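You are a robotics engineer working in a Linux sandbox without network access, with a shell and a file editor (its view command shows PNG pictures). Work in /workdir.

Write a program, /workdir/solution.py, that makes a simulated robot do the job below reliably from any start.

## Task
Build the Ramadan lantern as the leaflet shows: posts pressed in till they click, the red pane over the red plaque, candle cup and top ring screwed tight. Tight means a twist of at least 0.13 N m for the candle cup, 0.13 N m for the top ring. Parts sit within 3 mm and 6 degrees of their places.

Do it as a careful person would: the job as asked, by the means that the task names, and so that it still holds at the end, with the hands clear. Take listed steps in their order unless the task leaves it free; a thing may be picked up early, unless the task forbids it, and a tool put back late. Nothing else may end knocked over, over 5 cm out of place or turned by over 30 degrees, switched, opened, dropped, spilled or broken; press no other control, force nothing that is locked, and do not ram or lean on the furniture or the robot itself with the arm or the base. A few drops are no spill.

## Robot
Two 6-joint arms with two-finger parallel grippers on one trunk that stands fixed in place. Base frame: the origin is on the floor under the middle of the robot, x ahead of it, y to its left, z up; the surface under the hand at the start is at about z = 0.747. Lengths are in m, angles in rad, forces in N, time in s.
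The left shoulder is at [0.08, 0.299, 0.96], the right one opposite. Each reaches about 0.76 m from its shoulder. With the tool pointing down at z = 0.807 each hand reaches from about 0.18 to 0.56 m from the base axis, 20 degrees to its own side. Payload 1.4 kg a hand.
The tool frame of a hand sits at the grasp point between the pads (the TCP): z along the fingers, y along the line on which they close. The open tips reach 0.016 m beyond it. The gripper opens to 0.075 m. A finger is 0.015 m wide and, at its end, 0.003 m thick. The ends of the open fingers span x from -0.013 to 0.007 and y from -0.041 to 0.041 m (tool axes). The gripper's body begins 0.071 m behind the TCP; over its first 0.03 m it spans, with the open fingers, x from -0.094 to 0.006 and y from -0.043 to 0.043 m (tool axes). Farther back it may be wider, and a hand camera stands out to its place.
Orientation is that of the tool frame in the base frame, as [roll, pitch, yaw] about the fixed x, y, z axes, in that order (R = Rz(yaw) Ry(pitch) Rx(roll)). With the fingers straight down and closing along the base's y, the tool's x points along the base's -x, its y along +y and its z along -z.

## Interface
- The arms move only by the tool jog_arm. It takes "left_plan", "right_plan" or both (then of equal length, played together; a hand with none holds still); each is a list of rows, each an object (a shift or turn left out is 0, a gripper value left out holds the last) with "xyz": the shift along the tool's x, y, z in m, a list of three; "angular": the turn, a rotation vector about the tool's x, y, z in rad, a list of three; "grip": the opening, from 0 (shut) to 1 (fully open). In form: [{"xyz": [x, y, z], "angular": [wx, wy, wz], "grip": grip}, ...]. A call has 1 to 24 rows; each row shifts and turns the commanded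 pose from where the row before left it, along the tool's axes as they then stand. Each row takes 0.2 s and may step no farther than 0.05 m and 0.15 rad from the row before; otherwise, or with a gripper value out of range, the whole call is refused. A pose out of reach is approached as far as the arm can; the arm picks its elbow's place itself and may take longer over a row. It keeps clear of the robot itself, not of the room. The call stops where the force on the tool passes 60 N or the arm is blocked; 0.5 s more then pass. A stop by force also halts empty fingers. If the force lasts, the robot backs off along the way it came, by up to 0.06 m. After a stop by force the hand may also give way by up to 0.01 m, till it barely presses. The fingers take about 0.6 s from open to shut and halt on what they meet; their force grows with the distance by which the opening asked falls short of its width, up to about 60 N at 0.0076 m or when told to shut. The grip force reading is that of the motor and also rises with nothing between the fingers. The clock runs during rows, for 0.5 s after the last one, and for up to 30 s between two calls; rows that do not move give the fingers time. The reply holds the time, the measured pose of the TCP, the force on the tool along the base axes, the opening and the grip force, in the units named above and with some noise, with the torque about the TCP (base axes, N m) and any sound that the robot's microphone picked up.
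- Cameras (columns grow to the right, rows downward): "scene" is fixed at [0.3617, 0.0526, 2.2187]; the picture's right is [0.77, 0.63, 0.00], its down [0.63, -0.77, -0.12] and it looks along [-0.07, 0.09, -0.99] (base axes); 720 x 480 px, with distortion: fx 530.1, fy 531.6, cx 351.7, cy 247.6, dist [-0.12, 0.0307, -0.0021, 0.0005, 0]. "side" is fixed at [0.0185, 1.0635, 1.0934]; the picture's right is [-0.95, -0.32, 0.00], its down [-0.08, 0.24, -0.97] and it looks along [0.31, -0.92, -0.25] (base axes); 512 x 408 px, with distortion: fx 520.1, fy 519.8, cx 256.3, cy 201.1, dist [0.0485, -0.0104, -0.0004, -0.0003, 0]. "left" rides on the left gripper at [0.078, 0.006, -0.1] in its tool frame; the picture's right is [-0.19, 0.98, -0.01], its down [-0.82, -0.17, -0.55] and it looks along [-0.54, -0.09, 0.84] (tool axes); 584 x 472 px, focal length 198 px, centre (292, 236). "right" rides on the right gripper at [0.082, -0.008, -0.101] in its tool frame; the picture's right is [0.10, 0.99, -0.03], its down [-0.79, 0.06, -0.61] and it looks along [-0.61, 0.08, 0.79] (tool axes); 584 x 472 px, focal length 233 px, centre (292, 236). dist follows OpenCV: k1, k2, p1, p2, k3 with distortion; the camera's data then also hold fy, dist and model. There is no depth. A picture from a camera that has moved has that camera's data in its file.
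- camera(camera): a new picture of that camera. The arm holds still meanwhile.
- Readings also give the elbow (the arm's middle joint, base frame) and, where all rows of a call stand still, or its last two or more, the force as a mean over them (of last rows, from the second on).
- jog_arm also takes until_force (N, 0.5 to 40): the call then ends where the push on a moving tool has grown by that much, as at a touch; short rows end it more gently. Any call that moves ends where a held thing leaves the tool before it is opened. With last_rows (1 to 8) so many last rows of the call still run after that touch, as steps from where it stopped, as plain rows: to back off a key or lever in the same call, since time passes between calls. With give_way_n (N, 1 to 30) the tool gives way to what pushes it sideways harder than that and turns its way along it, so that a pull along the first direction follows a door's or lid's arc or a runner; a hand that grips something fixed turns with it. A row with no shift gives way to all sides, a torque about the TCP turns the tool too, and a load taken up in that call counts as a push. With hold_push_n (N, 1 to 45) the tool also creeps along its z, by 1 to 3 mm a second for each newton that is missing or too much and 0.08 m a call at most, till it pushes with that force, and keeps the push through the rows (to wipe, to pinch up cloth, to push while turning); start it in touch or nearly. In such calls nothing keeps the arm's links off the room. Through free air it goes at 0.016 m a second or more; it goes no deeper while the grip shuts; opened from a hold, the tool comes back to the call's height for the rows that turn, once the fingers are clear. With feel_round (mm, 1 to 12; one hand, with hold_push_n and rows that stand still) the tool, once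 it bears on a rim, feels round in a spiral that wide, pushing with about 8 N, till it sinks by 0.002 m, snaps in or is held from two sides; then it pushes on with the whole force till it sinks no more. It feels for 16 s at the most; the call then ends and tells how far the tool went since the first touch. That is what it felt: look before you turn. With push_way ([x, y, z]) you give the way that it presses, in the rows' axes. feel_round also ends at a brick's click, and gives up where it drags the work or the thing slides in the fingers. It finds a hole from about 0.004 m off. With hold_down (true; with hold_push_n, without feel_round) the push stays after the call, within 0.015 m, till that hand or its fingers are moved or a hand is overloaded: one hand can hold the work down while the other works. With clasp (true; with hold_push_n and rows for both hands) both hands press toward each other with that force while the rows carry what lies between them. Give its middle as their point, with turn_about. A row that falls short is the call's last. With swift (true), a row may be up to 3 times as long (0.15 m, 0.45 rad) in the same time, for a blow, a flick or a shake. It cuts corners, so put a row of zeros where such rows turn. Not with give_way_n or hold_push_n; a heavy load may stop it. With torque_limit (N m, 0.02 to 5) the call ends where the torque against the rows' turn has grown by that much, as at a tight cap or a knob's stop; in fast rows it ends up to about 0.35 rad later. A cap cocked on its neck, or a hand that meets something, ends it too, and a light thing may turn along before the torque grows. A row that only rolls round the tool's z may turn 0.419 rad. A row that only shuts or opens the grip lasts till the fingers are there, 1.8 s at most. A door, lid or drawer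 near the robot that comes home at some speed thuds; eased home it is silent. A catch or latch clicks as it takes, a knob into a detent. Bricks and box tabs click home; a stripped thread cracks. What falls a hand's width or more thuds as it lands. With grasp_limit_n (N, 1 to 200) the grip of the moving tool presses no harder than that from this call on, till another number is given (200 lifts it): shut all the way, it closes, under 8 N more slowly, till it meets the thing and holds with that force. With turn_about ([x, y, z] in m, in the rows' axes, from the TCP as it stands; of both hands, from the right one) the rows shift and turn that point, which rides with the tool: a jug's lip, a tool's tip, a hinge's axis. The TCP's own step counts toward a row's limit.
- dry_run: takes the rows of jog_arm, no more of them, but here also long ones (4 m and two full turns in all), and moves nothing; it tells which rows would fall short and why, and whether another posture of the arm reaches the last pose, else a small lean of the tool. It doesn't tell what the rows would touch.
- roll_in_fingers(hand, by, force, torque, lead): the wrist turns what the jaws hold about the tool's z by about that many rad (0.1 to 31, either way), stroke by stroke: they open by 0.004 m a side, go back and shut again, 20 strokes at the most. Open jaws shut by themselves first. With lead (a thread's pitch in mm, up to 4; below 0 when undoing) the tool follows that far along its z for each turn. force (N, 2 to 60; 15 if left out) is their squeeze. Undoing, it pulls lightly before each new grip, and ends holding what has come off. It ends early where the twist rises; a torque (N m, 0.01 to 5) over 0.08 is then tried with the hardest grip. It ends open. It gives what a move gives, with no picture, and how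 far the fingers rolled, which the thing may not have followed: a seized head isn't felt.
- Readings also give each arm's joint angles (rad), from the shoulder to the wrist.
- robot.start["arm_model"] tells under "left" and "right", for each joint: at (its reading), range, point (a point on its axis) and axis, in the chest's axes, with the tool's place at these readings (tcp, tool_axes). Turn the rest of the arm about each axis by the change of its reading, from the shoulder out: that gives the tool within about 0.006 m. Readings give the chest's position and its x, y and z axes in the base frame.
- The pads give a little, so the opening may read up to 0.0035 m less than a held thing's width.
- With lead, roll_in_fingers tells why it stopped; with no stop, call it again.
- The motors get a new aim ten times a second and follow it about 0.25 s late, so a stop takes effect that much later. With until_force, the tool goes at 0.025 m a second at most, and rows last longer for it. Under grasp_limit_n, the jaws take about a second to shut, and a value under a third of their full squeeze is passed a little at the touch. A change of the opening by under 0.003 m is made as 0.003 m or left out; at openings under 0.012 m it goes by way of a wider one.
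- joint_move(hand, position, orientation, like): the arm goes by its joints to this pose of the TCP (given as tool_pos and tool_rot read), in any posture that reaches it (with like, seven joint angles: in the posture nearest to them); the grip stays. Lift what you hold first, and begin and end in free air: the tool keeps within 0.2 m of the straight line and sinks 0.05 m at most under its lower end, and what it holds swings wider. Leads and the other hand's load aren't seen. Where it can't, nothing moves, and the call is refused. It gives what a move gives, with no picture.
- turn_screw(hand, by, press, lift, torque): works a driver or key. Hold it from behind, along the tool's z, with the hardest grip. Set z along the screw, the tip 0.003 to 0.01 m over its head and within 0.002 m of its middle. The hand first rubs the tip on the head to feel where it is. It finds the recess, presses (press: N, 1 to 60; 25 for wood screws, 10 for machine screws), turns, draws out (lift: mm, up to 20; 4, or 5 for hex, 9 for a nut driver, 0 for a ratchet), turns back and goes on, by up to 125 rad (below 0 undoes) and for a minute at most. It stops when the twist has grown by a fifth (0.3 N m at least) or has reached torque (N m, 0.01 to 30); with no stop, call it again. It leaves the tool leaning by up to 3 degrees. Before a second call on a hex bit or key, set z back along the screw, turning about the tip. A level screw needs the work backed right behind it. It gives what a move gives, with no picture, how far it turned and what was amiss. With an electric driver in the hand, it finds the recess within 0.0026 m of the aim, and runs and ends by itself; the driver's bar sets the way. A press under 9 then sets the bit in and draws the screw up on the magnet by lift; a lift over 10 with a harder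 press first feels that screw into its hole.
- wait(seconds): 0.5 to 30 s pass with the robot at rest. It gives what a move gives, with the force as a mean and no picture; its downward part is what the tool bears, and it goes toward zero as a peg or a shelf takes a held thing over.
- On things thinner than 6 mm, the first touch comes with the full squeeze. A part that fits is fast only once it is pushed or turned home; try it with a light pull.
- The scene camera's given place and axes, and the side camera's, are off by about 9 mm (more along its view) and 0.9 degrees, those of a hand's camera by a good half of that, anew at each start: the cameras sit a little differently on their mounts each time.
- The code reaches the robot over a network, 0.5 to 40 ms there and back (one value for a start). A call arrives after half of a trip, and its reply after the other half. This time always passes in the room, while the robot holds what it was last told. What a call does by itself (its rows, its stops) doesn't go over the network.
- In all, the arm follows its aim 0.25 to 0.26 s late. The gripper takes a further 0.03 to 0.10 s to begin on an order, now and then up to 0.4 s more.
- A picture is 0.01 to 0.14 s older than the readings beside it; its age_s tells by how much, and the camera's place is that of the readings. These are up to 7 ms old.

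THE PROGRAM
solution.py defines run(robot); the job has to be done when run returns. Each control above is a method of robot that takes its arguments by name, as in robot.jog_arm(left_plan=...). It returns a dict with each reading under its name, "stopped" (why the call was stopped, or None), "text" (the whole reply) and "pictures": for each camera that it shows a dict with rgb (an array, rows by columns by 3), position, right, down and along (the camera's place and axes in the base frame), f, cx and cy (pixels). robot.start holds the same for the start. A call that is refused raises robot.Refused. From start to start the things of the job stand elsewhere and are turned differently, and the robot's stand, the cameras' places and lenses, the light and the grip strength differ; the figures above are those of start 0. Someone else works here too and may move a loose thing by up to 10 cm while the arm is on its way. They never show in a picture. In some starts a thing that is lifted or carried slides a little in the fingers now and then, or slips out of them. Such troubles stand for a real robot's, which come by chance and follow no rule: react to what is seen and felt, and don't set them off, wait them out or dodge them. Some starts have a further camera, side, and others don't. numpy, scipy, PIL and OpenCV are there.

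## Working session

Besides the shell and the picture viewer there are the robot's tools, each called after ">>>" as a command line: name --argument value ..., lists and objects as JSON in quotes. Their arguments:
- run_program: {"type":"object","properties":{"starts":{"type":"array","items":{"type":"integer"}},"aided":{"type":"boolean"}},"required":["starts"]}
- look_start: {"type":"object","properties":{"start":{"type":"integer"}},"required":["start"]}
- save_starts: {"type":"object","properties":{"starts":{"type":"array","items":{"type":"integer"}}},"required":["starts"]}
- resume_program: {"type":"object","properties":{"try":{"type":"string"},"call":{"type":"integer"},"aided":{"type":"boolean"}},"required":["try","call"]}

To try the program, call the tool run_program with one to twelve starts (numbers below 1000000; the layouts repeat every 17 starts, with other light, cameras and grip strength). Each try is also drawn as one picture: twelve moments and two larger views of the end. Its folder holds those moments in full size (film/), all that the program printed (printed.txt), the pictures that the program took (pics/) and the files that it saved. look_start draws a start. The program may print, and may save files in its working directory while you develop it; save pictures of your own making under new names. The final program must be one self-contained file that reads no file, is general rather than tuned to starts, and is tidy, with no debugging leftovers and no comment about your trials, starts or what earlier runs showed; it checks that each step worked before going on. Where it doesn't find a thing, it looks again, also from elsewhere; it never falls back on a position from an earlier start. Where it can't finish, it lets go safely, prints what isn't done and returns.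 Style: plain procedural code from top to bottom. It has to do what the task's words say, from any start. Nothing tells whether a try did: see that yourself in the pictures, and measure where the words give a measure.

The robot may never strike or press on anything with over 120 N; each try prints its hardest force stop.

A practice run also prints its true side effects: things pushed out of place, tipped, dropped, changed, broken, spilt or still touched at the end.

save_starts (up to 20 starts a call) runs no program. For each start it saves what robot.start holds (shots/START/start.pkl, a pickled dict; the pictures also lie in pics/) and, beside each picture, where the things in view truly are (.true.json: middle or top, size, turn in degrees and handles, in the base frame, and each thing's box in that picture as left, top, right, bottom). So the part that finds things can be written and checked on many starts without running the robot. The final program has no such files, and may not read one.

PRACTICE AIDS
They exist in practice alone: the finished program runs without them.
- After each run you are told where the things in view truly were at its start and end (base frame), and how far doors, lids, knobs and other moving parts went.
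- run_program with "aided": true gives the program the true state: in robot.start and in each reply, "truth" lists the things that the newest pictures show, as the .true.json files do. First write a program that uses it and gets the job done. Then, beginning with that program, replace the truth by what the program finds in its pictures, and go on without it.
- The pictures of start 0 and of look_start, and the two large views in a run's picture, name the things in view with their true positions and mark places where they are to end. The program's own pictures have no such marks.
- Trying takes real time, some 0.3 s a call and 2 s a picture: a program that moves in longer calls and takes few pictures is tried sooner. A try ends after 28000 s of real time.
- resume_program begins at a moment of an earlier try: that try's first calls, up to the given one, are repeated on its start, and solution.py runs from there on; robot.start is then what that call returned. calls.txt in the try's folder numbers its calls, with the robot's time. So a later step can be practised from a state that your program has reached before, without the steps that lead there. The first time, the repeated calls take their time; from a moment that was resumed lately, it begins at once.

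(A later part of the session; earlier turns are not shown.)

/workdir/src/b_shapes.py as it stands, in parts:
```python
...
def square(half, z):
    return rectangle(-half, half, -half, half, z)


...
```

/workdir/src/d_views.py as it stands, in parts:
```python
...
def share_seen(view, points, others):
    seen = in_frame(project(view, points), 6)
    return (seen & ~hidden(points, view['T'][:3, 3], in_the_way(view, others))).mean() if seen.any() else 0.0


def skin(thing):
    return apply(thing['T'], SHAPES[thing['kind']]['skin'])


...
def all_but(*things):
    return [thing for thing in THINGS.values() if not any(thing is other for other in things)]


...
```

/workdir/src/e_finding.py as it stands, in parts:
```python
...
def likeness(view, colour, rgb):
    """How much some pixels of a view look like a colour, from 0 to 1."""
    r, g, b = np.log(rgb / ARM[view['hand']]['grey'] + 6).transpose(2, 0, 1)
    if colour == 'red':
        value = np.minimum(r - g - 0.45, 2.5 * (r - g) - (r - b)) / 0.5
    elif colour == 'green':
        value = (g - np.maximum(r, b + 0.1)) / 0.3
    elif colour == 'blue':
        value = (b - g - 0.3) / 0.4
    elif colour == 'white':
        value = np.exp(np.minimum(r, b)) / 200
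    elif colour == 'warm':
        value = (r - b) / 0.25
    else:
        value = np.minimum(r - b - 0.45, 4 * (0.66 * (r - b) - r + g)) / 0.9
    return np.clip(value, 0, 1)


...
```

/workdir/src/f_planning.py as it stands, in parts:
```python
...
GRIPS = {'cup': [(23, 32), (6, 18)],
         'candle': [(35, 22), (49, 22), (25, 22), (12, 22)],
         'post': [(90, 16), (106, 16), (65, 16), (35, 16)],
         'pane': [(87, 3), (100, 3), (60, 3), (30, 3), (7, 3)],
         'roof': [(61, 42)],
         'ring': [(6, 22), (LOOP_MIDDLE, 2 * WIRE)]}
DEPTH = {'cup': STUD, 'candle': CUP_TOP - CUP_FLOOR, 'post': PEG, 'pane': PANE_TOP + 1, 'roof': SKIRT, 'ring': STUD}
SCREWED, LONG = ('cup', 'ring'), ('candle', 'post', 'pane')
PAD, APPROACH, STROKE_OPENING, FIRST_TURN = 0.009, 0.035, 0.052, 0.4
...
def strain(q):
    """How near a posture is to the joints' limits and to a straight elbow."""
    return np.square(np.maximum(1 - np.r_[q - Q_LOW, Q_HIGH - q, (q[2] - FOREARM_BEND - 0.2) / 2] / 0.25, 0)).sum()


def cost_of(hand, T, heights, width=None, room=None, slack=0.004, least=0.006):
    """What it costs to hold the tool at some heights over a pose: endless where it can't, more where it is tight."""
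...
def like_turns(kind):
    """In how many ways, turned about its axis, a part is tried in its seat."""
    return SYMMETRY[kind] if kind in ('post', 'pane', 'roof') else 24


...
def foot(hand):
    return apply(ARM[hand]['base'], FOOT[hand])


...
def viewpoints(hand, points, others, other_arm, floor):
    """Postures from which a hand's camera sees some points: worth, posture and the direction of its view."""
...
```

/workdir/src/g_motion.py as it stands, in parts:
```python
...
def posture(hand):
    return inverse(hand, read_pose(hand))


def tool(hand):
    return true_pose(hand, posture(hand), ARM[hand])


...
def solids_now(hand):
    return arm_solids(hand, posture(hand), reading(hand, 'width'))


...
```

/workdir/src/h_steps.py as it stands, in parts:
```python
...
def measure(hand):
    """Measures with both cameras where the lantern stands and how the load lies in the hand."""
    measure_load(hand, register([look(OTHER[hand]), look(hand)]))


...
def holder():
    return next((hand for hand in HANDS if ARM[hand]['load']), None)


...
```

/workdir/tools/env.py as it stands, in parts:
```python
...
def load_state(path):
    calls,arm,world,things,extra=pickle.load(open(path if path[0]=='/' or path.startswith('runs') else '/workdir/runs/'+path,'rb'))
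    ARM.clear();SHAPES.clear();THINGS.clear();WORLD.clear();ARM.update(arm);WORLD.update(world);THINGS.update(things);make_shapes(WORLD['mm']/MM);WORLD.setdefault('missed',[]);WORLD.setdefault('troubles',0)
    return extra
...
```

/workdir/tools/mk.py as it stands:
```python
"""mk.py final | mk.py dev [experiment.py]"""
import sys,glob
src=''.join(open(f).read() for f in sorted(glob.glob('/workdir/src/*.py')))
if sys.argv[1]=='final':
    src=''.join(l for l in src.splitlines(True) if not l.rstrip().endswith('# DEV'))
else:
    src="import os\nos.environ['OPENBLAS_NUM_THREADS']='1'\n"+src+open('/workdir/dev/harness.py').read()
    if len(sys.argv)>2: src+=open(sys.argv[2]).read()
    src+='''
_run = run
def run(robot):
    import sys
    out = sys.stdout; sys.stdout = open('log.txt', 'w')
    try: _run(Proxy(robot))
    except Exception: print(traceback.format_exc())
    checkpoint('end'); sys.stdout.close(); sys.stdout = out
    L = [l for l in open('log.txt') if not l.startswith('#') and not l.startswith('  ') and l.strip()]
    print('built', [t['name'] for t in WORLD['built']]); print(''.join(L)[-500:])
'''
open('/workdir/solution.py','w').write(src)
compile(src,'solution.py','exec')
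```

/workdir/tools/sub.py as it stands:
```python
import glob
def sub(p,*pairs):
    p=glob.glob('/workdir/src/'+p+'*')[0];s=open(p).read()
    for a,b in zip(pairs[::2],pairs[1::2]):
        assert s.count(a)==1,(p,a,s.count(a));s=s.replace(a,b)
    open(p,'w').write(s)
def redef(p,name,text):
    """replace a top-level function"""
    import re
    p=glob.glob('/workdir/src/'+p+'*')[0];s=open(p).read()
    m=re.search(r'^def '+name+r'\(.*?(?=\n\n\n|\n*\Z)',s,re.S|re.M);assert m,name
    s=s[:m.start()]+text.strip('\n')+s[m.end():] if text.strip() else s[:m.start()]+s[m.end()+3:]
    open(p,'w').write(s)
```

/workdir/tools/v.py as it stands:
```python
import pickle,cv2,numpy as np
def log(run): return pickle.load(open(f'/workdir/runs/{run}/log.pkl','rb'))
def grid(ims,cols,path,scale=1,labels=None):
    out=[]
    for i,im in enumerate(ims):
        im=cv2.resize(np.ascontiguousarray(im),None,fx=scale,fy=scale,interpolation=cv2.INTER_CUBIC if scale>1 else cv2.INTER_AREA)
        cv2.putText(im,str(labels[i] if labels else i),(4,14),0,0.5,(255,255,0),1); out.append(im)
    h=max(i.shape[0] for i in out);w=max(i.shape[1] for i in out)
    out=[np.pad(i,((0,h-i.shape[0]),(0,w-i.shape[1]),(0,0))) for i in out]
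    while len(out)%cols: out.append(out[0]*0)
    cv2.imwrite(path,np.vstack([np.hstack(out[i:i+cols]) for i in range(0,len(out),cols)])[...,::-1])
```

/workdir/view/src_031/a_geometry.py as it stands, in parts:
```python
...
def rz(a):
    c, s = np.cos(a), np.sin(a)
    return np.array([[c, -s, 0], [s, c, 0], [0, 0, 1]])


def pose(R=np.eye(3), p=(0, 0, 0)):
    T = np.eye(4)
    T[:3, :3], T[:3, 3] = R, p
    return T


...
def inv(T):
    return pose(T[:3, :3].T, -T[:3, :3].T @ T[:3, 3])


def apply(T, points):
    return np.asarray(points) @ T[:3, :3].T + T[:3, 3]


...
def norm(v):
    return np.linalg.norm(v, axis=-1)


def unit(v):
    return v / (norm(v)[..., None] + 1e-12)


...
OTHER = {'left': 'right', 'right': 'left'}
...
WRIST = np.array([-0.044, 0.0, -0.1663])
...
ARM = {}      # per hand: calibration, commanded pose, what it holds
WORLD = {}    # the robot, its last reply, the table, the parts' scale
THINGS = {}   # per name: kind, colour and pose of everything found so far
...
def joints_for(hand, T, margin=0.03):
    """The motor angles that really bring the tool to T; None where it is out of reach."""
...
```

View /workdir/view/a.png

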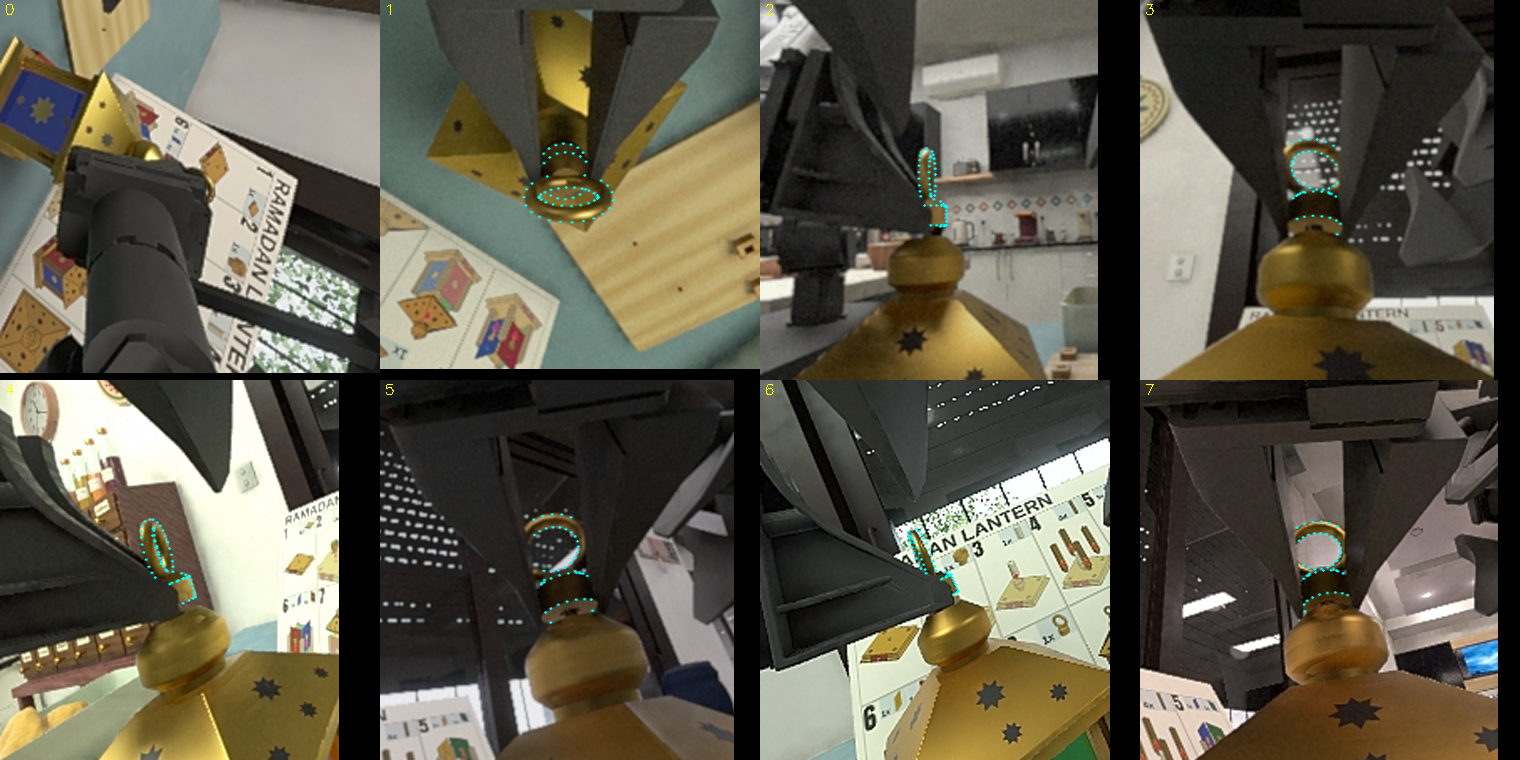

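```bash
cd /workdir; cat > /tmp/q.py <<'EOF'
exec(open('/workdir/tools/env.py').read())
for f in sorted(glob.glob('runs/03[01]*/keep_*measure.pkl'))[::3]:
    views=load_state(f)
    t=ARM[holder()]['load']
    points = apply(t['T'], np.vstack([square(0.01, 0.01), square(0.01, -0.015), square(0.03, -0.01)]))
    s=share_seen(views[0],skin(t),all_but(t));d=norm(views[0]['T'][:3,3]-t['T'][:3,3])
    a,b=[unit(v['T'][:3,3]-t['T'][:3,3]) for v in views[:2]]
    print(f[9:26],t['kind'],f'{s:.2f} {d:.2f} {abs(np.cross(a,b)[2]):.2f}',end=' | ')
hand,seat=load_state('030_start21/state_overring.pkl')
thing=ARM[hand]['load']
points = apply(thing['T'], np.vstack([square(0.01, 0.01), square(0.01, -0.015), square(0.03, -0.01)]))
t0=time.time()
V=viewpoints(OTHER[hand],points,all_but(thing),solids_now(hand),0)
print();print(hand,len(V),time.time()-t0,sorted([round(v[0],1) for v in V])[-10:],thing['T'][:3,3],tool(hand)[:3,2],posture(hand))
for k in range(24):
    T=THINGS['plinth']['T']@seat@pose(rz(2*np.pi*k/24));q=joints_for(hand,T@inv(thing['hold']))
    if q is not None: print(k,q,strain(q))
EOF
python3 /tmp/q.py
```

```text
start21/keep_0112 cup 0.54 0.33 0.65 | start21/keep_0333 candle 0.89 0.23 0.76 | start21/keep_0381 post 0.80 0.33 0.19 | start21/keep_0431 post 0.80 0.26 0.48 | start21/keep_0482 post 0.84 0.40 0.40 | start21/keep_0532 post 0.77 0.23 0.39 | start21/keep_0592 pane 0.70 0.28 0.67 | start21/keep_0615 pane 0.85 0.30 0.52 | start21/keep_0672 pane 0.91 0.20 0.83 | start21/keep_0722 pane 0.96 0.20 0.17 | start21/keep_0758 pane 0.65 0.25 0.68 | start21/keep_0851 pane 0.74 0.19 0.66 | start21/keep_0913 pane 0.91 0.35 0.48 | start21/keep_0936 pane 0.89 0.32 0.59 | start21/keep_0996 roof 0.86 0.26 0.44 | start21/keep_1051 ring 0.00 0.41 0.23 | start21/keep_1067 ring 0.00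 0.41 0.22 | start21/keep_1090 ring 0.00 0.41 0.21 | start25/keep_0121 cup 0.60 0.30 0.55 | start25/keep_0347 candle 0.47 0.28 0.77 | start25/keep_0393 post 0.81 0.28 0.45 | start25/keep_0443 post 0.87 0.41 0.03 | start25/keep_0493 post 0.77 0.32 0.30 | start25/keep_0537 post 0.81 0.27 0.47 | start25/keep_0596 pane 0.85 0.37 0.32 | start25/keep_0653 pane 0.89 0.27 0.55 | start25/keep_0715 pane 0.72 0.15 0.50 | start25/keep_0730 pane 0.72 0.15 0.49 | start25/keep_0802 pane 0.96 0.31 0.53 | start25/keep_0859 roof 0.90 0.27 0.59 | start35/keep_0116 cup 0.56 0.27 0.48 | start35/keep_0347 candle 0.66 0.20 0.53 | start35/keep_0389 post 0.80 0.31 0.22 | start35/keep_0439 post 0.81 0.30 0.26 | start35/keep_0461 post 0.79 0.31 0.25 | start35/keep_0511 post 0.79 0.39 0.27 | start35/keep_0557 post 0.77 0.34 0.33 | start35/keep_0603 pane 0.67 0.16 0.36 | start35/keep_0644 pane 0.78 0.22 0.05 | start35/keep_0698 pane 0.85 0.23 0.36 | start35/keep_0750 pane 0.89 0.20 0.39 | start35/keep_0793 roof 0.88 0.25 0.44 | start35/keep_0862 ring 0.62 0.21 0.92 | start37/keep_0117 cup 0.50 0.33 0.66 | start37/keep_0344 candle 0.46 0.28 0.74 | start37/keep_0386 post 0.81 0.29 0.44 | start37/keep_0437 post 0.81 0.29 0.31 | start37/keep_0491 post 0.93 0.22 0.36 | start37/keep_0508 post 0.92 0.26 0.40 | start37/keep_0531 post 0.95 0.26 0.39 | start37/keep_0562 post 0.89 0.30 0.23 | start37/keep_0577 post 0.91 0.31 0.27 | start37/keep_0628 post 0.83 0.28 0.39 | start37/keep_0673 pane 0.93 0.19 0.69 | start37/keep_0726 pane 0.91 0.17 0.18 | start37/keep_0749 pane 0.83 0.16 0.21 | start37/keep_0804 pane 0.89 0.26 0.54 | start37/keep_0857 pane 0.91 0.23 0.70 | start37/keep_0911 roof 0.84 0.25 0.59 | start37/keep_0968 ring 0.54 0.22 0.90 | start40/keep_0119 cup 0.46 0.28 0.47 | start41/keep_0130 cup 0.47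 0.36 0.71 | start41/keep_0316 candle 0.41 0.27 0.46 | start41/keep_0356 post 0.80 0.42 0.32 | start41/keep_0405 post 0.81 0.33 0.37 | start41/keep_0454 post 0.81 0.33 0.31 | start41/keep_0502 post 0.77 0.40 0.30 | start41/keep_0547 pane 0.83 0.22 0.43 | start41/keep_0595 pane 0.89 0.21 0.40 | start41/keep_0646 pane 0.74 0.17 0.41 | start41/keep_0700 pane 0.89 0.20 0.67 | start41/keep_0747 roof 0.84 0.29 0.44 | start41/keep_0796 roof 0.88 0.28 0.55 | start41/keep_0870 ring 0.62 0.22 0.84 | 
left 44 0.9933953285217285 [np.float64(0.3), np.float64(0.3), np.float64(0.3), np.float64(0.3), np.float64(0.3), np.float64(0.3), np.float64(0.3), np.float64(0.3), np.float64(0.4), np.float64(0.9)] [0.39 0.41 0.96] [-0.06  0.86 -0.51] [-0.18  0.52  1.69  1.37  0.98  1.07]
0 [-0.18  0.59  1.72  1.3   0.99  1.05] 0.004520367404932092
14 [ 0.83  0.54  1.78  1.22 -1.01 -1.19] 0.0
15 [ 0.84  0.29  2.14  0.71 -1.05 -1.66] 0.0
22 [-0.18  0.09  2.41  0.26  0.99  2.03] 0.7634529828888789
23 [-0.2   0.34  2.07  0.81  1.04  1.5 ] 0.0
```

```bash
cd /workdir; cat > /tmp/e4.py <<'EOF'
import sys; sys.path.insert(0,'/workdir/tools')
from sub import *
redef('f_','place_option','''
def place_option(kind, hand, hold, seats, room=None):
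    """The cheapest of a held part's like poses in some seats: cost and pose. The far seats come first, and poses
    in which the hand doesn't hide the part from the other arm."""
    count, best = like_turns(kind), (np.inf, None)
    heights, opening = (0, DEPTH[kind] * WORLD['mm'] + 0.02), GRIPS[kind][0][1] * WORLD['mm'] + 0.01
    for T in [seat @ pose(rz(2 * np.pi * k / count)) for seat in seats for k in range(count)]:
        q, place = joints_for(hand, T @ inv(hold)), T[:3, 3]
        hiding = unit(apply(T @ inv(hold), WRIST) - place) @ unit(foot(OTHER[hand]) - place)
        cost = np.inf if q is None else 0.1 * q[5] ** 2 + 0.06 / norm(place - foot(hand)) + 0.4 * max(hiding - 0.5, 0)
        if cost < np.inf and cost + strain(q) < best[0]:
            turns = (0, -FIRST_TURN) if kind in SCREWED else (0,)
            cost += max(cost_of(hand, T @ pose(rz(turn)) @ inv(hold), heights, opening, room, 0.008) for turn in turns)
            best = min(best, (cost, T), key=lambda pair: pair[0])
    return best
''')
EOF
python3 /tmp/e4.py; cat tools/t3.py; (timeout 570 python3 tools/t3.py 0 1 2 3 4 5 6 7 8 > view/t3a.txt 2>&1 & timeout 570 python3 tools/t3.py 9 10 11 12 13 14 15 16 > view/t3b.txt 2>&1; wait); cat view/t3a.txt view/t3b.txt | cut -c1-420
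```

```text
exec(open('/workdir/tools/env.py').read())
VERB[0]=0
def d(o): return f"{o['hand'][0]}{np.degrees(np.arctan2(-o['at'][2,0],-o['at'][2,2])):.0f}"+(f"@{apply(o['at'],PAD*UP)[2]/WORLD['mm']:.0f}" if abs(apply(o['at'],PAD*UP)[2]/WORLD['mm']-GRIPS[thing['kind']][0][0])>4 else '')+(f"s{np.degrees(norm(rotvec((o['at']@o['hold'])[:3,:3]))):.0f}" if norm(rotvec((o['at']@o['hold'])[:3,:3]))>0.01 else '')
for s in map(int,sys.argv[1:]):
    views,th,P=load_stage(s,'d');mm=WORLD['mm'];WORLD['panes']=read_leaflet(views);pl=THINGS['plinth'];WORLD['built']=[pl]
    out=[];t=time.time()
    for n in ['cup','candle','post 1','post 2','post 3','post 4',*WORLD['panes'],'roof','ring']:
        if n=='candle':
            out.append('cupstroke %.1f'%max(stroke_option(h,pl['T'][:3,3]+0.043*UP,obstacles(all_but(THINGS['cup'])))[0] for h in HANDS))
            t0=time.time();T=building_spot();out.append(f"[{time.time()-t0:.0f}s move {norm((T-pl['T'])[:3,3])*1000:.0f} r {[round(1000*norm((T[:3,3]-foot(h))[:2])) for h in HANDS]}]");pl['T']=T;THINGS['cup']['T']=T@seat_of('cup')
        thing=THINGS[n];seats=[pl['T']@x for x in seats_for(n)];po=pick_options(thing);room=obstacles(all_but(thing))
        c,o=transfer(thing['kind'],po,seats,room)
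        if not o or c>0.7: out.append(f"{n[:2]} "+(f"{c:.1f}{d(o)}"+(f" gap{1000*clearance(o['hand'],joints_for(o['hand'],thing['T']@o['at']),o['opening'],room):.1f} y{(thing['T']@o['at'])[2,1]:.2f}" if c>3 else '') if o else f'NONE({len(po)})'))
        for k in range(3):
            if not o or place_option(thing['kind'],o['hand'],o['hold'],seats,room)[0]<HAND_OVER: break
            thing.update(hold=o['hold'],width=o['width']);t0=time.time()
            if n=='ring':
                c,thing['T']=resting_option(thing,o['hand'],seats)
                if c<np.inf: thing['T']=thing['T']@thing['hold'];c2,o=transfer('ring',pick_options(thing),seats,room)
                out.append(f"lay {c:.1f} {d(o)} up{thing['T'][2,2] if c<np.inf else 0:.1f} ({time.time()-t0:.0f}s)");break
            m=hand_over_option(thing,o['hand'],seats);o=m and m[0]
            out.append(f"->{d(o) if o else 'FAIL'}({time.time()-t0:.0f}s)")
        thing['T']=seat=seats[0];WORLD['built'].append(thing)
    out.append('stroke %.1f'%max(stroke_option(h,seat[:3,3]+0.03*UP,obstacles(all_but(thing)))[0] for h in HANDS))
    print(s,round(time.time()-t),' '.join(out),flush=True)
0 42 cupstroke 3.6 [25s move 40 r [320, 484]] ye 1.7r25@100 gr 1.0r25 bl 1.7r35@100 re 1.0l25 ri 2.4l69 stroke 3.6
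1 19 cupstroke 3.6 [8s move 161 r [336, 460]] gr 1.6r35@100 ye 0.7r25 bl 2.0r35 ri 4.3l104 gap14.6 y-0.00 lay 2.8 l75 up-0.2 (5s) stroke 3.2
2 33 cupstroke 3.6 [20s move 149 r [448, 386]] bl 2.0r24@100 ye 0.8r25 ri 2.4l75 stroke 2.8
3 27 cupstroke 3.6 [11s move 85 r [352, 739]] gr 2.4l45@100 bl 2.1l45@100 ye 1.5l35@100 re 4.0l67 gap31.8 y-0.01 ->r55(3s) ->l52@100(3s) ri 2.1l82 stroke 3.6
4 27 cupstroke 3.6 [11s move 104 r [348, 784]] ca 4.7l63 gap2.1 y-0.00 ye 3.1l45@100 gap21.6 y0.00 gr 3.9l67 gap18.2 y0.00 ->r65(1s) ->l35(1s) bl 3.6l60 gap17.8 y0.00 ->r65(1s) ->l35(1s) re 2.6l45@100 ri 2.7l-60 stroke 3.2
5 53 cupstroke 3.6 [32s move 160 r [353, 437]] gr 2.4r24@100 bl 1.4r25 ye 0.7r15 ri 4.8l-61 gap-2.8 y0.28 stroke 3.6
6 13 cupstroke 3.6 [7s move 89 r [330, 825]] bl 0.7l25 ye 2.3l45@100 gr 0.8l25 re 1.8l35 ri 1.8l75 stroke 3.6
7 19 cupstroke 3.6 [11s move 178 r [373, 460]] bl 0.7r15 gr 1.5r35@100 re 1.5r35@100 ri 5.2l-90 gap3.7 y0.00 lay 2.0 l82 up-0.2 (2s) stroke 2.8
8 24 cupstroke 3.6 [13s move 63 r [331, 780]] bl 1.5l27 ye 0.8l25 gr 3.3l52@100 gap29.6 y0.00 re 1.7l35 ri 10.4l73 gap-4.6 y0.40 stroke 3.2
9 24 cupstroke 3.6 [11s move 77 r [338, 768]] ca 0.9l45 ye 4.5l61@102 gap12.5 y-0.00 gr 2.1l45@100 bl 5.1l68s11 gap12.1 y-0.00 ->r55(3s) ->l52@100(3s) re 1.6l35@100 ri 1.9l75 stroke 3.0
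10 41 cupstroke 3.6 [25s move 126 r [353, 391]] ye 1.9r24@100 re 1.2r25 ri 2.1l75 stroke 2.8
11 25 cupstroke 3.6 [14s move 147 r [344, 407]] ye 2.3r35@100 gr 0.9r15 ri 4.3l104 gap10.9 y-0.00 lay 2.4 r82 up0.1 (5s) stroke 3.2
12 10 cupstroke 2.0 [5s move 168 r [385, 476]] ye 2.0r35@100 gr 1.6r35@100 bl 1.0r25 re 0.9r25 ri 2.0l82 stroke 3.2
13 15 cupstroke 3.6 [10s move 149 r [368, 444]] bl 1.2r25 gr 0.9r25 ri 2.1l89 stroke 3.6
14 16 cupstroke 3.6 [8s move 130 r [357, 415]] gr 1.2r15 re 1.0r25 ri 2.9l-41 stroke 3.6
15 19 cupstroke 3.6 [13s move 160 r [348, 400]] ye 0.9r25 ri 3.0l-63 gap3.7 y-0.05 stroke 3.6
16 20 cupstroke 3.6 [13s move 194 r [350, 433]] gr 0.8r25 ye 1.1r25 ri 2.5l82 stroke 3.2
```

```bash
cd /workdir; python3 - <<'EOF'
import sys; sys.path.insert(0,'/workdir/tools')
from sub import *
sub('e_',"""    elif colour == 'warm':
        value = (r - b) / 0.25
""","")
EOF
cp -r src view/src_035; python3 tools/mk.py dev
```

```text
(no output)
```

>>> run_program --starts '[42,43,39,54,46,49]'

```text
start 42: the program ran to its end; ended at 1604 s after 1118 calls; force stops 0; side effects: none; picture: runs/035_start42/film.png
truly, at the start (base frame, m): lantern plinth middle [0.355, 0.358, 0.774], turned -66.0 degrees; lantern candle middle [0.622, 0.245, 0.803], turned 60.0 degrees; red glass pane middle [0.583, 0.042, 0.826], turned -54.0 degrees; green glass pane middle [0.638, 0.085, 0.826], turned 120.0 degrees; blue glass pane middle [0.548, 0.029, 0.826], turned 124.0 degrees; yellow glass pane middle [0.51, 0.018, 0.826], turned -40.0 degrees; lantern roof middle [0.466, 0.153, 0.816], turned 10.0 degrees; candle cup middle [0.206, 0.511, 0.787], turned -168.0 degrees; corner post middle [0.003, 0.623, 0.834], turned 131.0 degrees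; corner post middle [0.079, 0.57, 0.833], turned 136.0 degrees; corner post middle [0.074, 0.656, 0.833], turned 121.0 degrees; corner post middle [0.105, 0.616, 0.834], turned -49.0 degrees; top ring middle [0.127, 0.783, 0.769], turned 116.0 degrees; post board middle [0.156, 0.62, 0.771], turned -49.0 degrees; lantern leaflet middle [0.558, 0.571, 0.891], turned -47.0 degrees
truly, at the end (base frame, m): lantern plinth middle [0.348, 0.458, 0.774], turned -112.0 degrees; red glass pane middle [0.308, 0.473, 0.836], turned 68.0 degrees; green glass pane middle [0.333, 0.417, 0.836], turned 159.0 degrees; blue glass pane middle [0.389, 0.442, 0.836], turned -112.0 degrees; yellow glass pane middle [0.365, 0.497, 0.836], turned -22.0 degrees; lantern roof middle [0.349, 0.458, 0.93], turned 68.0 degrees; candle cup middle [0.348, 0.458, 0.797], turned 88.0 degrees; corner post middle [0.373, 0.401, 0.831], turned -21.0 degrees; corner post middle [0.324, 0.514, 0.831], turned 158.0 degrees; corner post middle [0.292, 0.433, 0.831], turned 158.0 degrees; corner post middle [0.405, 0.482, 0.831], turned -111.0 degrees; top ring middle [0.349, 0.458, 0.989], turned 114.0 degrees; post board middle [0.155, 0.62, 0.771], turned -49.0 degrees; lantern leaflet middle [0.558, 0.571, 0.891], turned -47.0 degrees
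built ['plinth', 'cup', 'candle', 'post 1', 'post 4', 'post 3', 'post 2', 'blue', 'yellow', 'green', 'red', 'roof', 'ring']
The lantern is built.

start 43: the program ran to its end; ended at 1773 s after 1028 calls; force stops 0; side effects: none; picture: runs/035_start43/film.png
truly, at the start (base frame, m): lantern plinth middle [0.412, 0.341, 0.771], turned 133.0 degrees; lantern candle middle [0.676, 0.191, 0.799], turned -165.0 degrees; red glass pane middle [0.541, 0.019, 0.822], turned -71.0 degrees; blue glass pane middle [0.669, 0.079, 0.822], turned -81.0 degrees; yellow glass pane middle [0.612, 0.059, 0.822], turned 104.0 degrees; green glass pane middle [0.587, 0.059, 0.822], turned 113.0 degrees; lantern roof middle [0.553, 0.176, 0.812], turned -166.0 degrees; candle cup middle [0.232, 0.756, 0.784], turned 116.0 degrees; corner post middle [0.046, 0.61, 0.83], turned -48.0 degrees; corner post middle [0.094, 0.558, 0.83], turned 132.0 degrees; corner post middle [0.08, 0.644, 0.829], turned -52.0 degrees; corner post middle [0.145, 0.605, 0.83], turned 132.0 degrees; top ring middle [0.183, 0.582, 0.776], turned -158.0 degrees; post board middle [0.195, 0.61, 0.768], turned -48.0 degrees; small yellow t-shirt middle [0.006, 0.832, 0.793], its own corners (two of the hem, then the upper outer ends) [[0.1, 0.845, 0.762], [-0.017, 0.713, 0.765], [-0.041, 0.784, 0.761], [0.02, 0.848, 0.761]], the middle of its top edge [-0.053, 0.801, 0.762], 18% lying open; washing tub middle [0.019, 0.83, 0.801], turned 42.0 degrees
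truly, at the end (base frame, m): lantern plinth middle [0.367, 0.405, 0.771], turned 69.0 degrees; lantern candle middle [0.367, 0.406, 0.823], turned -119.0 degrees; red glass pane middle [0.541, 0.019, 0.822], turned -71.0 degrees; blue glass pane middle [0.376, 0.26, 0.757], turned -70.0 degrees; yellow glass pane middle [0.328, 0.42, 0.831], turned -111.0 degrees; green glass pane middle [0.351, 0.366, 0.831], turned 159.0 degrees; lantern roof middle [0.553, 0.176, 0.812], turned -166.0 degrees; candle cup middle [0.367, 0.405, 0.793], turned -77.0 degrees; corner post middle [0.312, 0.382, 0.827], turned -22.0 degrees; corner post middle [0.39, 0.351, 0.827], turned 69.0 degrees; corner post middle [0.343, 0.46, 0.827], turned -112.0 degrees; corner post middle [0.421, 0.429, 0.827], turned -21.0 degrees; top ring middle [0.175, 0.579, 0.776], turned -160.0 degrees; post board middle [0.188, 0.606, 0.768], turned -49.0 degrees; lantern leaflet middle [0.584, 0.562, 0.889], turned -49.0 degrees; pane board middle [0.612, 0.113, 0.772], turned -69.0 degrees
built ['plinth', 'cup', 'candle', 'post 4', 'post 3', 'post 1', 'post 2', 'yellow', 'green']
n the jaws.
Trouble: the post 2 has slid in the jaws.
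Trouble: the yellow sticks.
Trouble: the blue sticks.
Trouble: the blue has slid in the jaws.
Trouble: no hand can take the blue.
Trouble: no hand can take the blue.
Trouble: no hand can take the blue.
Trouble: no hand can take the blue.
Traceback (most recent call last):
RuntimeError: no hand can take the blue
During handling of the above exception, another exception occurred:
Traceback (most recent call last):
KeyError: 'too many troubles'

start 39: the program ran to its end; ended at 1659 s after 994 calls; force stops 0; side effects: fn ring is still touched; picture: runs/035_start39/film.png
truly, at the start (base frame, m): lantern plinth middle [0.462, 0.002, 0.762], turned -92.0 degrees; lantern candle middle [0.463, -0.397, 0.788], turned -21.0 degrees; red glass pane middle [0.38, -0.416, 0.809], turned 91.0 degrees; yellow glass pane middle [0.253, -0.432, 0.809], turned 79.0 degrees; green glass pane middle [0.305, -0.416, 0.809], turned 80.0 degrees; blue glass pane middle [0.324, -0.414, 0.809], turned 81.0 degrees; lantern roof middle [0.261, -0.235, 0.797], turned -20.0 degrees; candle cup middle [0.517, 0.268, 0.774], turned -108.0 degrees; corner post middle [0.345, 0.398, 0.815], turned 87.0 degrees; corner post middle [0.316, 0.331, 0.816], turned -97.0 degrees; corner post middle [0.39, 0.388, 0.816], turned -97.0 degrees; corner post middle [0.381, 0.323, 0.816], turned -97.0 degrees; top ring middle [0.401, 0.257, 0.766], turned -13.0 degrees; post board middle [0.415, 0.29, 0.759], turned -97.0 degrees; pane board middle [0.336, -0.371, 0.762], turned -88.0 degrees; lantern leaflet middle [0.634, -0.095, 0.88], turned -98.0 degrees
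truly, at the end (base frame, m): lantern plinth middle [0.308, 0.056, 0.762], turned -167.0 degrees; lantern candle middle [0.308, 0.056, 0.81], turned 46.0 degrees; red glass pane middle [0.299, 0.094, 0.818], turned -167.0 degrees; yellow glass pane middle [0.269, 0.047, 0.818], turned -77.0 degrees; green glass pane middle [0.317, 0.017, 0.818], turned 13.0 degrees; blue glass pane middle [0.346, 0.065, 0.818], turned -77.0 degrees; lantern roof middle [0.307, 0.055, 0.903], turned 103.0 degrees; corner post middle [0.355, 0.026, 0.814], turned 14.0 degrees; corner post middle [0.278, 0.008, 0.814], turned -168.0 degrees; corner post middle [0.337, 0.103, 0.814], turned -167.0 degrees; corner post middle [0.26, 0.085, 0.814], turned -168.0 degrees; top ring middle [0.309, 0.055, 0.986], turned 37.0 degrees; post board middle [0.415, 0.29, 0.759], turned -97.0 degrees; lantern leaflet middle [0.634, -0.095, 0.88], turned -98.0 degrees; pane board middle [0.336, -0.371, 0.762], turned -88.0 degrees
built ['plinth', 'cup', 'candle', 'post 3', 'post 4', 'post 1', 'post 2', 'green', 'blue', 'yellow', 'red', 'roof']
 green doesn't seem to sit right.
Trouble: the lantern is not where it was.
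Trouble: the lantern is not where it was.
Trouble: the lantern is not where it was.
Trouble: the lantern is not where it was.
Trouble: the lantern is not where it was.
Trouble: the lantern is not where it was.
Traceback (most recent call last):
RuntimeError: the lantern is not where it was
During handling of the above exception, another exception occurred:
Traceback (most recent call last):
KeyError: 'too many troubles'

start 54: the program ran to its end; ended at 985 s after 642 calls; force stops 0; side effects: fn post2 is still touched; picture: runs/035_start54/film.png
truly, at the start (base frame, m): lantern plinth middle [0.423, 0.258, 0.756], turned -133.0 degrees; lantern candle middle [0.595, 0.085, 0.784], turned 58.0 degrees; red glass pane middle [0.656, 0.048, 0.807], turned -63.0 degrees; yellow glass pane middle [0.528, -0.069, 0.807], turned -50.0 degrees; green glass pane middle [0.626, -0.007, 0.807], turned -41.0 degrees; blue glass pane middle [0.592, -0.032, 0.807], turned -49.0 degrees; lantern roof middle [0.421, 0.075, 0.793], turned -45.0 degrees; candle cup middle [0.288, 0.479, 0.769], turned 174.0 degrees; corner post middle [0.058, 0.547, 0.814], turned 36.0 degrees; corner post middle [0.098, 0.49, 0.814], turned 125.0 degrees; corner post middle [0.115, 0.587, 0.814], turned -55.0 degrees; corner post middle [0.155, 0.53, 0.814], turned 125.0 degrees; top ring middle [0.214, 0.575, 0.76], turned 82.0 degrees; post board middle [0.205, 0.528, 0.753], turned -55.0 degrees; small yellow t-shirt middle [0.021, 0.746, 0.777], its own corners (two of the hem, then the upper outer ends) [[0.115, 0.756, 0.746], [-0.007, 0.628, 0.75], [-0.028, 0.699, 0.746], [0.035, 0.762, 0.746]], the middle of its top edge [-0.04, 0.717, 0.746], 18% lying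 open; washing tub middle [0.033, 0.743, 0.783], turned 40.0 degrees
truly, at the end (base frame, m): lantern plinth middle [0.405, 0.359, 0.756], turned 158.0 degrees; lantern candle middle [0.405, 0.358, 0.808], turned 95.0 degrees; red glass pane middle [0.656, 0.048, 0.807], turned -63.0 degrees; yellow glass pane middle [0.528, -0.069, 0.807], turned -50.0 degrees; green glass pane middle [0.626, -0.007, 0.807], turned -41.0 degrees; blue glass pane middle [0.592, -0.032, 0.807], turned -49.0 degrees; lantern roof middle [0.421, 0.075, 0.793], turned -45.0 degrees; candle cup middle [0.405, 0.358, 0.778], turned 45.0 degrees; corner post middle [0.351, 0.334, 0.811], turned -23.0 degrees; corner post middle [0.429, 0.303, 0.811], turned -25.0 degrees; corner post middle [0.373, 0.407, 0.822], turned -100.0 degrees; corner post middle [0.46, 0.382, 0.811], turned 67.0 degrees; top ring middle [0.209, 0.574, 0.76], turned 86.0 degrees; lantern leaflet middle [0.589, 0.456, 0.873], turned -50.0 degrees; post board middle [0.204, 0.526, 0.753], turned -51.0 degrees; pane board middle [0.595, 0.05, 0.757], turned -49.0 degrees
built ['plinth', 'cup', 'candle', 'post 3', 'post 1', 'post 4']
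 the candle has slid in the jaws.
Trouble: the post 2 has slid in the jaws.
Trouble: the left hand has met something.
Trouble: the left hand has met something.
Trouble: the left hand has met something.
Trouble: the left hand has met something.
Trouble: the left hand has met something.
Traceback (most recent call last):
RuntimeError: the left hand has met something
During handling of the above exception, another exception occurred:
Traceback (most recent call last):
KeyError: 'too many troubles'

start 46: the program ran to its end; ended at 1696 s after 1201 calls; force stops 0; side effects: none; picture: runs/035_start46/film.png
truly, at the start (base frame, m): lantern plinth middle [0.53, -0.008, 0.773], turned -39.0 degrees; lantern candle middle [0.655, -0.314, 0.789], turned -14.0 degrees; red glass pane middle [0.41, -0.327, 0.822], turned 70.0 degrees; blue glass pane middle [0.539, -0.369, 0.822], turned 75.0 degrees; yellow glass pane middle [0.358, -0.337, 0.822], turned 75.0 degrees; green glass pane middle [0.461, -0.363, 0.822], turned 68.0 degrees; lantern roof middle [0.436, -0.159, 0.81], turned 79.0 degrees; candle cup middle [0.453, 0.26, 0.786], turned 133.0 degrees; corner post middle [0.347, 0.397, 0.829], turned 103.0 degrees; corner post middle [0.397, 0.304, 0.829], turned 96.0 degrees; corner post middle [0.437, 0.407, 0.83], turned -80.0 degrees; corner post middle [0.464, 0.318, 0.829], turned 84.0 degrees; top ring middle [0.564, 0.347, 0.778], turned -175.0 degrees; post board middle [0.492, 0.319, 0.771], turned -80.0 degrees; pane board middle [0.498, -0.299, 0.774], turned -105.0 degrees
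truly, at the end (base frame, m): lantern plinth middle [0.392, 0.049, 0.773], turned -80.0 degrees; lantern candle middle [0.393, 0.049, 0.824], turned 45.0 degrees; red glass pane middle [0.354, 0.043, 0.831], turned 99.0 degrees; blue glass pane middle [0.4, 0.009, 0.831], turned 10.0 degrees; yellow glass pane middle [0.433, 0.056, 0.831], turned 100.0 degrees; green glass pane middle [0.386, 0.089, 0.831], turned 10.0 degrees; lantern roof middle [0.393, 0.05, 0.918], turned 10.0 degrees; candle cup middle [0.393, 0.049, 0.795], turned -23.0 degrees; corner post middle [0.36, 0.002, 0.827], turned 8.0 degrees; corner post middle [0.44, 0.016, 0.827], turned 99.0 degrees; corner post middle [0.426, 0.095, 0.827], turned -80.0 degrees; corner post middle [0.347, 0.082, 0.827], turned 9.0 degrees; top ring middle [0.393, 0.05, 0.974], turned 5.0 degrees; small yellow t-shirt middle [0.48, 0.593, 0.796], its own corners (two of the hem, then the upper outer ends) [[0.561, 0.544, 0.765], [0.387, 0.515, 0.768], [0.413, 0.585, 0.764], [0.501, 0.597, 0.764]], the middle of its top edge [0.414, 0.607, 0.765], 18% lying open; washing tub middle [0.488, 0.583, 0.804], turned 3.0 degrees; pane board middle [0.498, -0.299, 0.774], turned -105.0 degrees
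built ['plinth', 'cup', 'candle', 'post 4', 'post 2', 'post 3', 'post 1', 'yellow', 'green', 'blue', 'red', 'roof', 'ring']
Trouble: the cup doesn't go in.
Trouble: the green doesn't seem to sit right.
The lantern is built.

start 49: the program ran to its end; ended at 562 s after 367 calls; force stops 0; side effects: none; picture: runs/035_start49/film.png
truly, at the start (base frame, m): lantern plinth middle [0.426, 0.122, 0.76], turned -88.0 degrees; lantern candle middle [0.499, -0.416, 0.788], turned -29.0 degrees; red glass pane middle [0.273, -0.348, 0.811], turned -94.0 degrees; green glass pane middle [0.466, -0.349, 0.811], turned 76.0 degrees; blue glass pane middle [0.311, -0.35, 0.811], turned -102.0 degrees; yellow glass pane middle [0.37, -0.35, 0.811], turned 78.0 degrees; lantern roof middle [0.344, -0.22, 0.801], turned 131.0 degrees; candle cup middle [0.415, 0.283, 0.773], turned -146.0 degrees; corner post middle [0.336, 0.428, 0.818], turned 92.0 degrees; corner post middle [0.32, 0.379, 0.819], turned -94.0 degrees; corner post middle [0.388, 0.422, 0.818], turned 81.0 degrees; corner post middle [0.39, 0.374, 0.819], turned -94.0 degrees; top ring middle [0.309, 0.32, 0.764], turned -124.0 degrees; pane board middle [0.392, -0.296, 0.761], turned -94.0 degrees; post board middle [0.429, 0.342, 0.757], turned -94.0 degrees; lantern leaflet middle [0.675, 0.051, 0.877], turned -94.0 degrees
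truly, at the end (base frame, m): lantern plinth middle [0.291, 0.042, 0.76], turned -163.0 degrees; lantern candle middle [0.291, 0.041, 0.812], turned 101.0 degrees; red glass pane middle [0.273, -0.348, 0.811], turned -94.0 degrees; green glass pane middle [0.466, -0.349, 0.811], turned 76.0 degrees; blue glass pane middle [0.311, -0.35, 0.811], turned -102.0 degrees; yellow glass pane middle [0.37, -0.35, 0.811], turned 78.0 degrees; lantern roof middle [0.344, -0.22, 0.801], turned 131.0 degrees; candle cup middle [0.292, 0.041, 0.782], turned -149.0 degrees; corner post middle [0.336, 0.428, 0.818], turned 92.0 degrees; corner post middle [0.264, -0.012, 0.816], turned 107.0 degrees; corner post middle [0.388, 0.422, 0.818], turned 81.0 degrees; corner post middle [0.39, 0.374, 0.819], turned -94.0 degrees; top ring middle [0.309, 0.32, 0.764], turned -124.0 degrees; pane board middle [0.392, -0.296, 0.761], turned -94.0 degrees; lantern leaflet middle [0.675, 0.051, 0.877], turned -94.0 degrees; post board middle [0.429, 0.342, 0.757], turned -94.0 degrees
built ['plinth', 'cup', 'candle', 'post 2']
Trouble: no free way for the right arm.
Trouble: no free way for the right arm.
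Trouble: no free way for the right arm.
Trouble: no free way for the right arm.
Trouble: no free way for the right arm.
Trouble: no free way for the right arm.
Traceback (most recent call last):
RuntimeError: no free way for the right arm
During handling of the above exception, another exception occurred:
Traceback (most recent call last):
KeyError: 'too many troubles'
```

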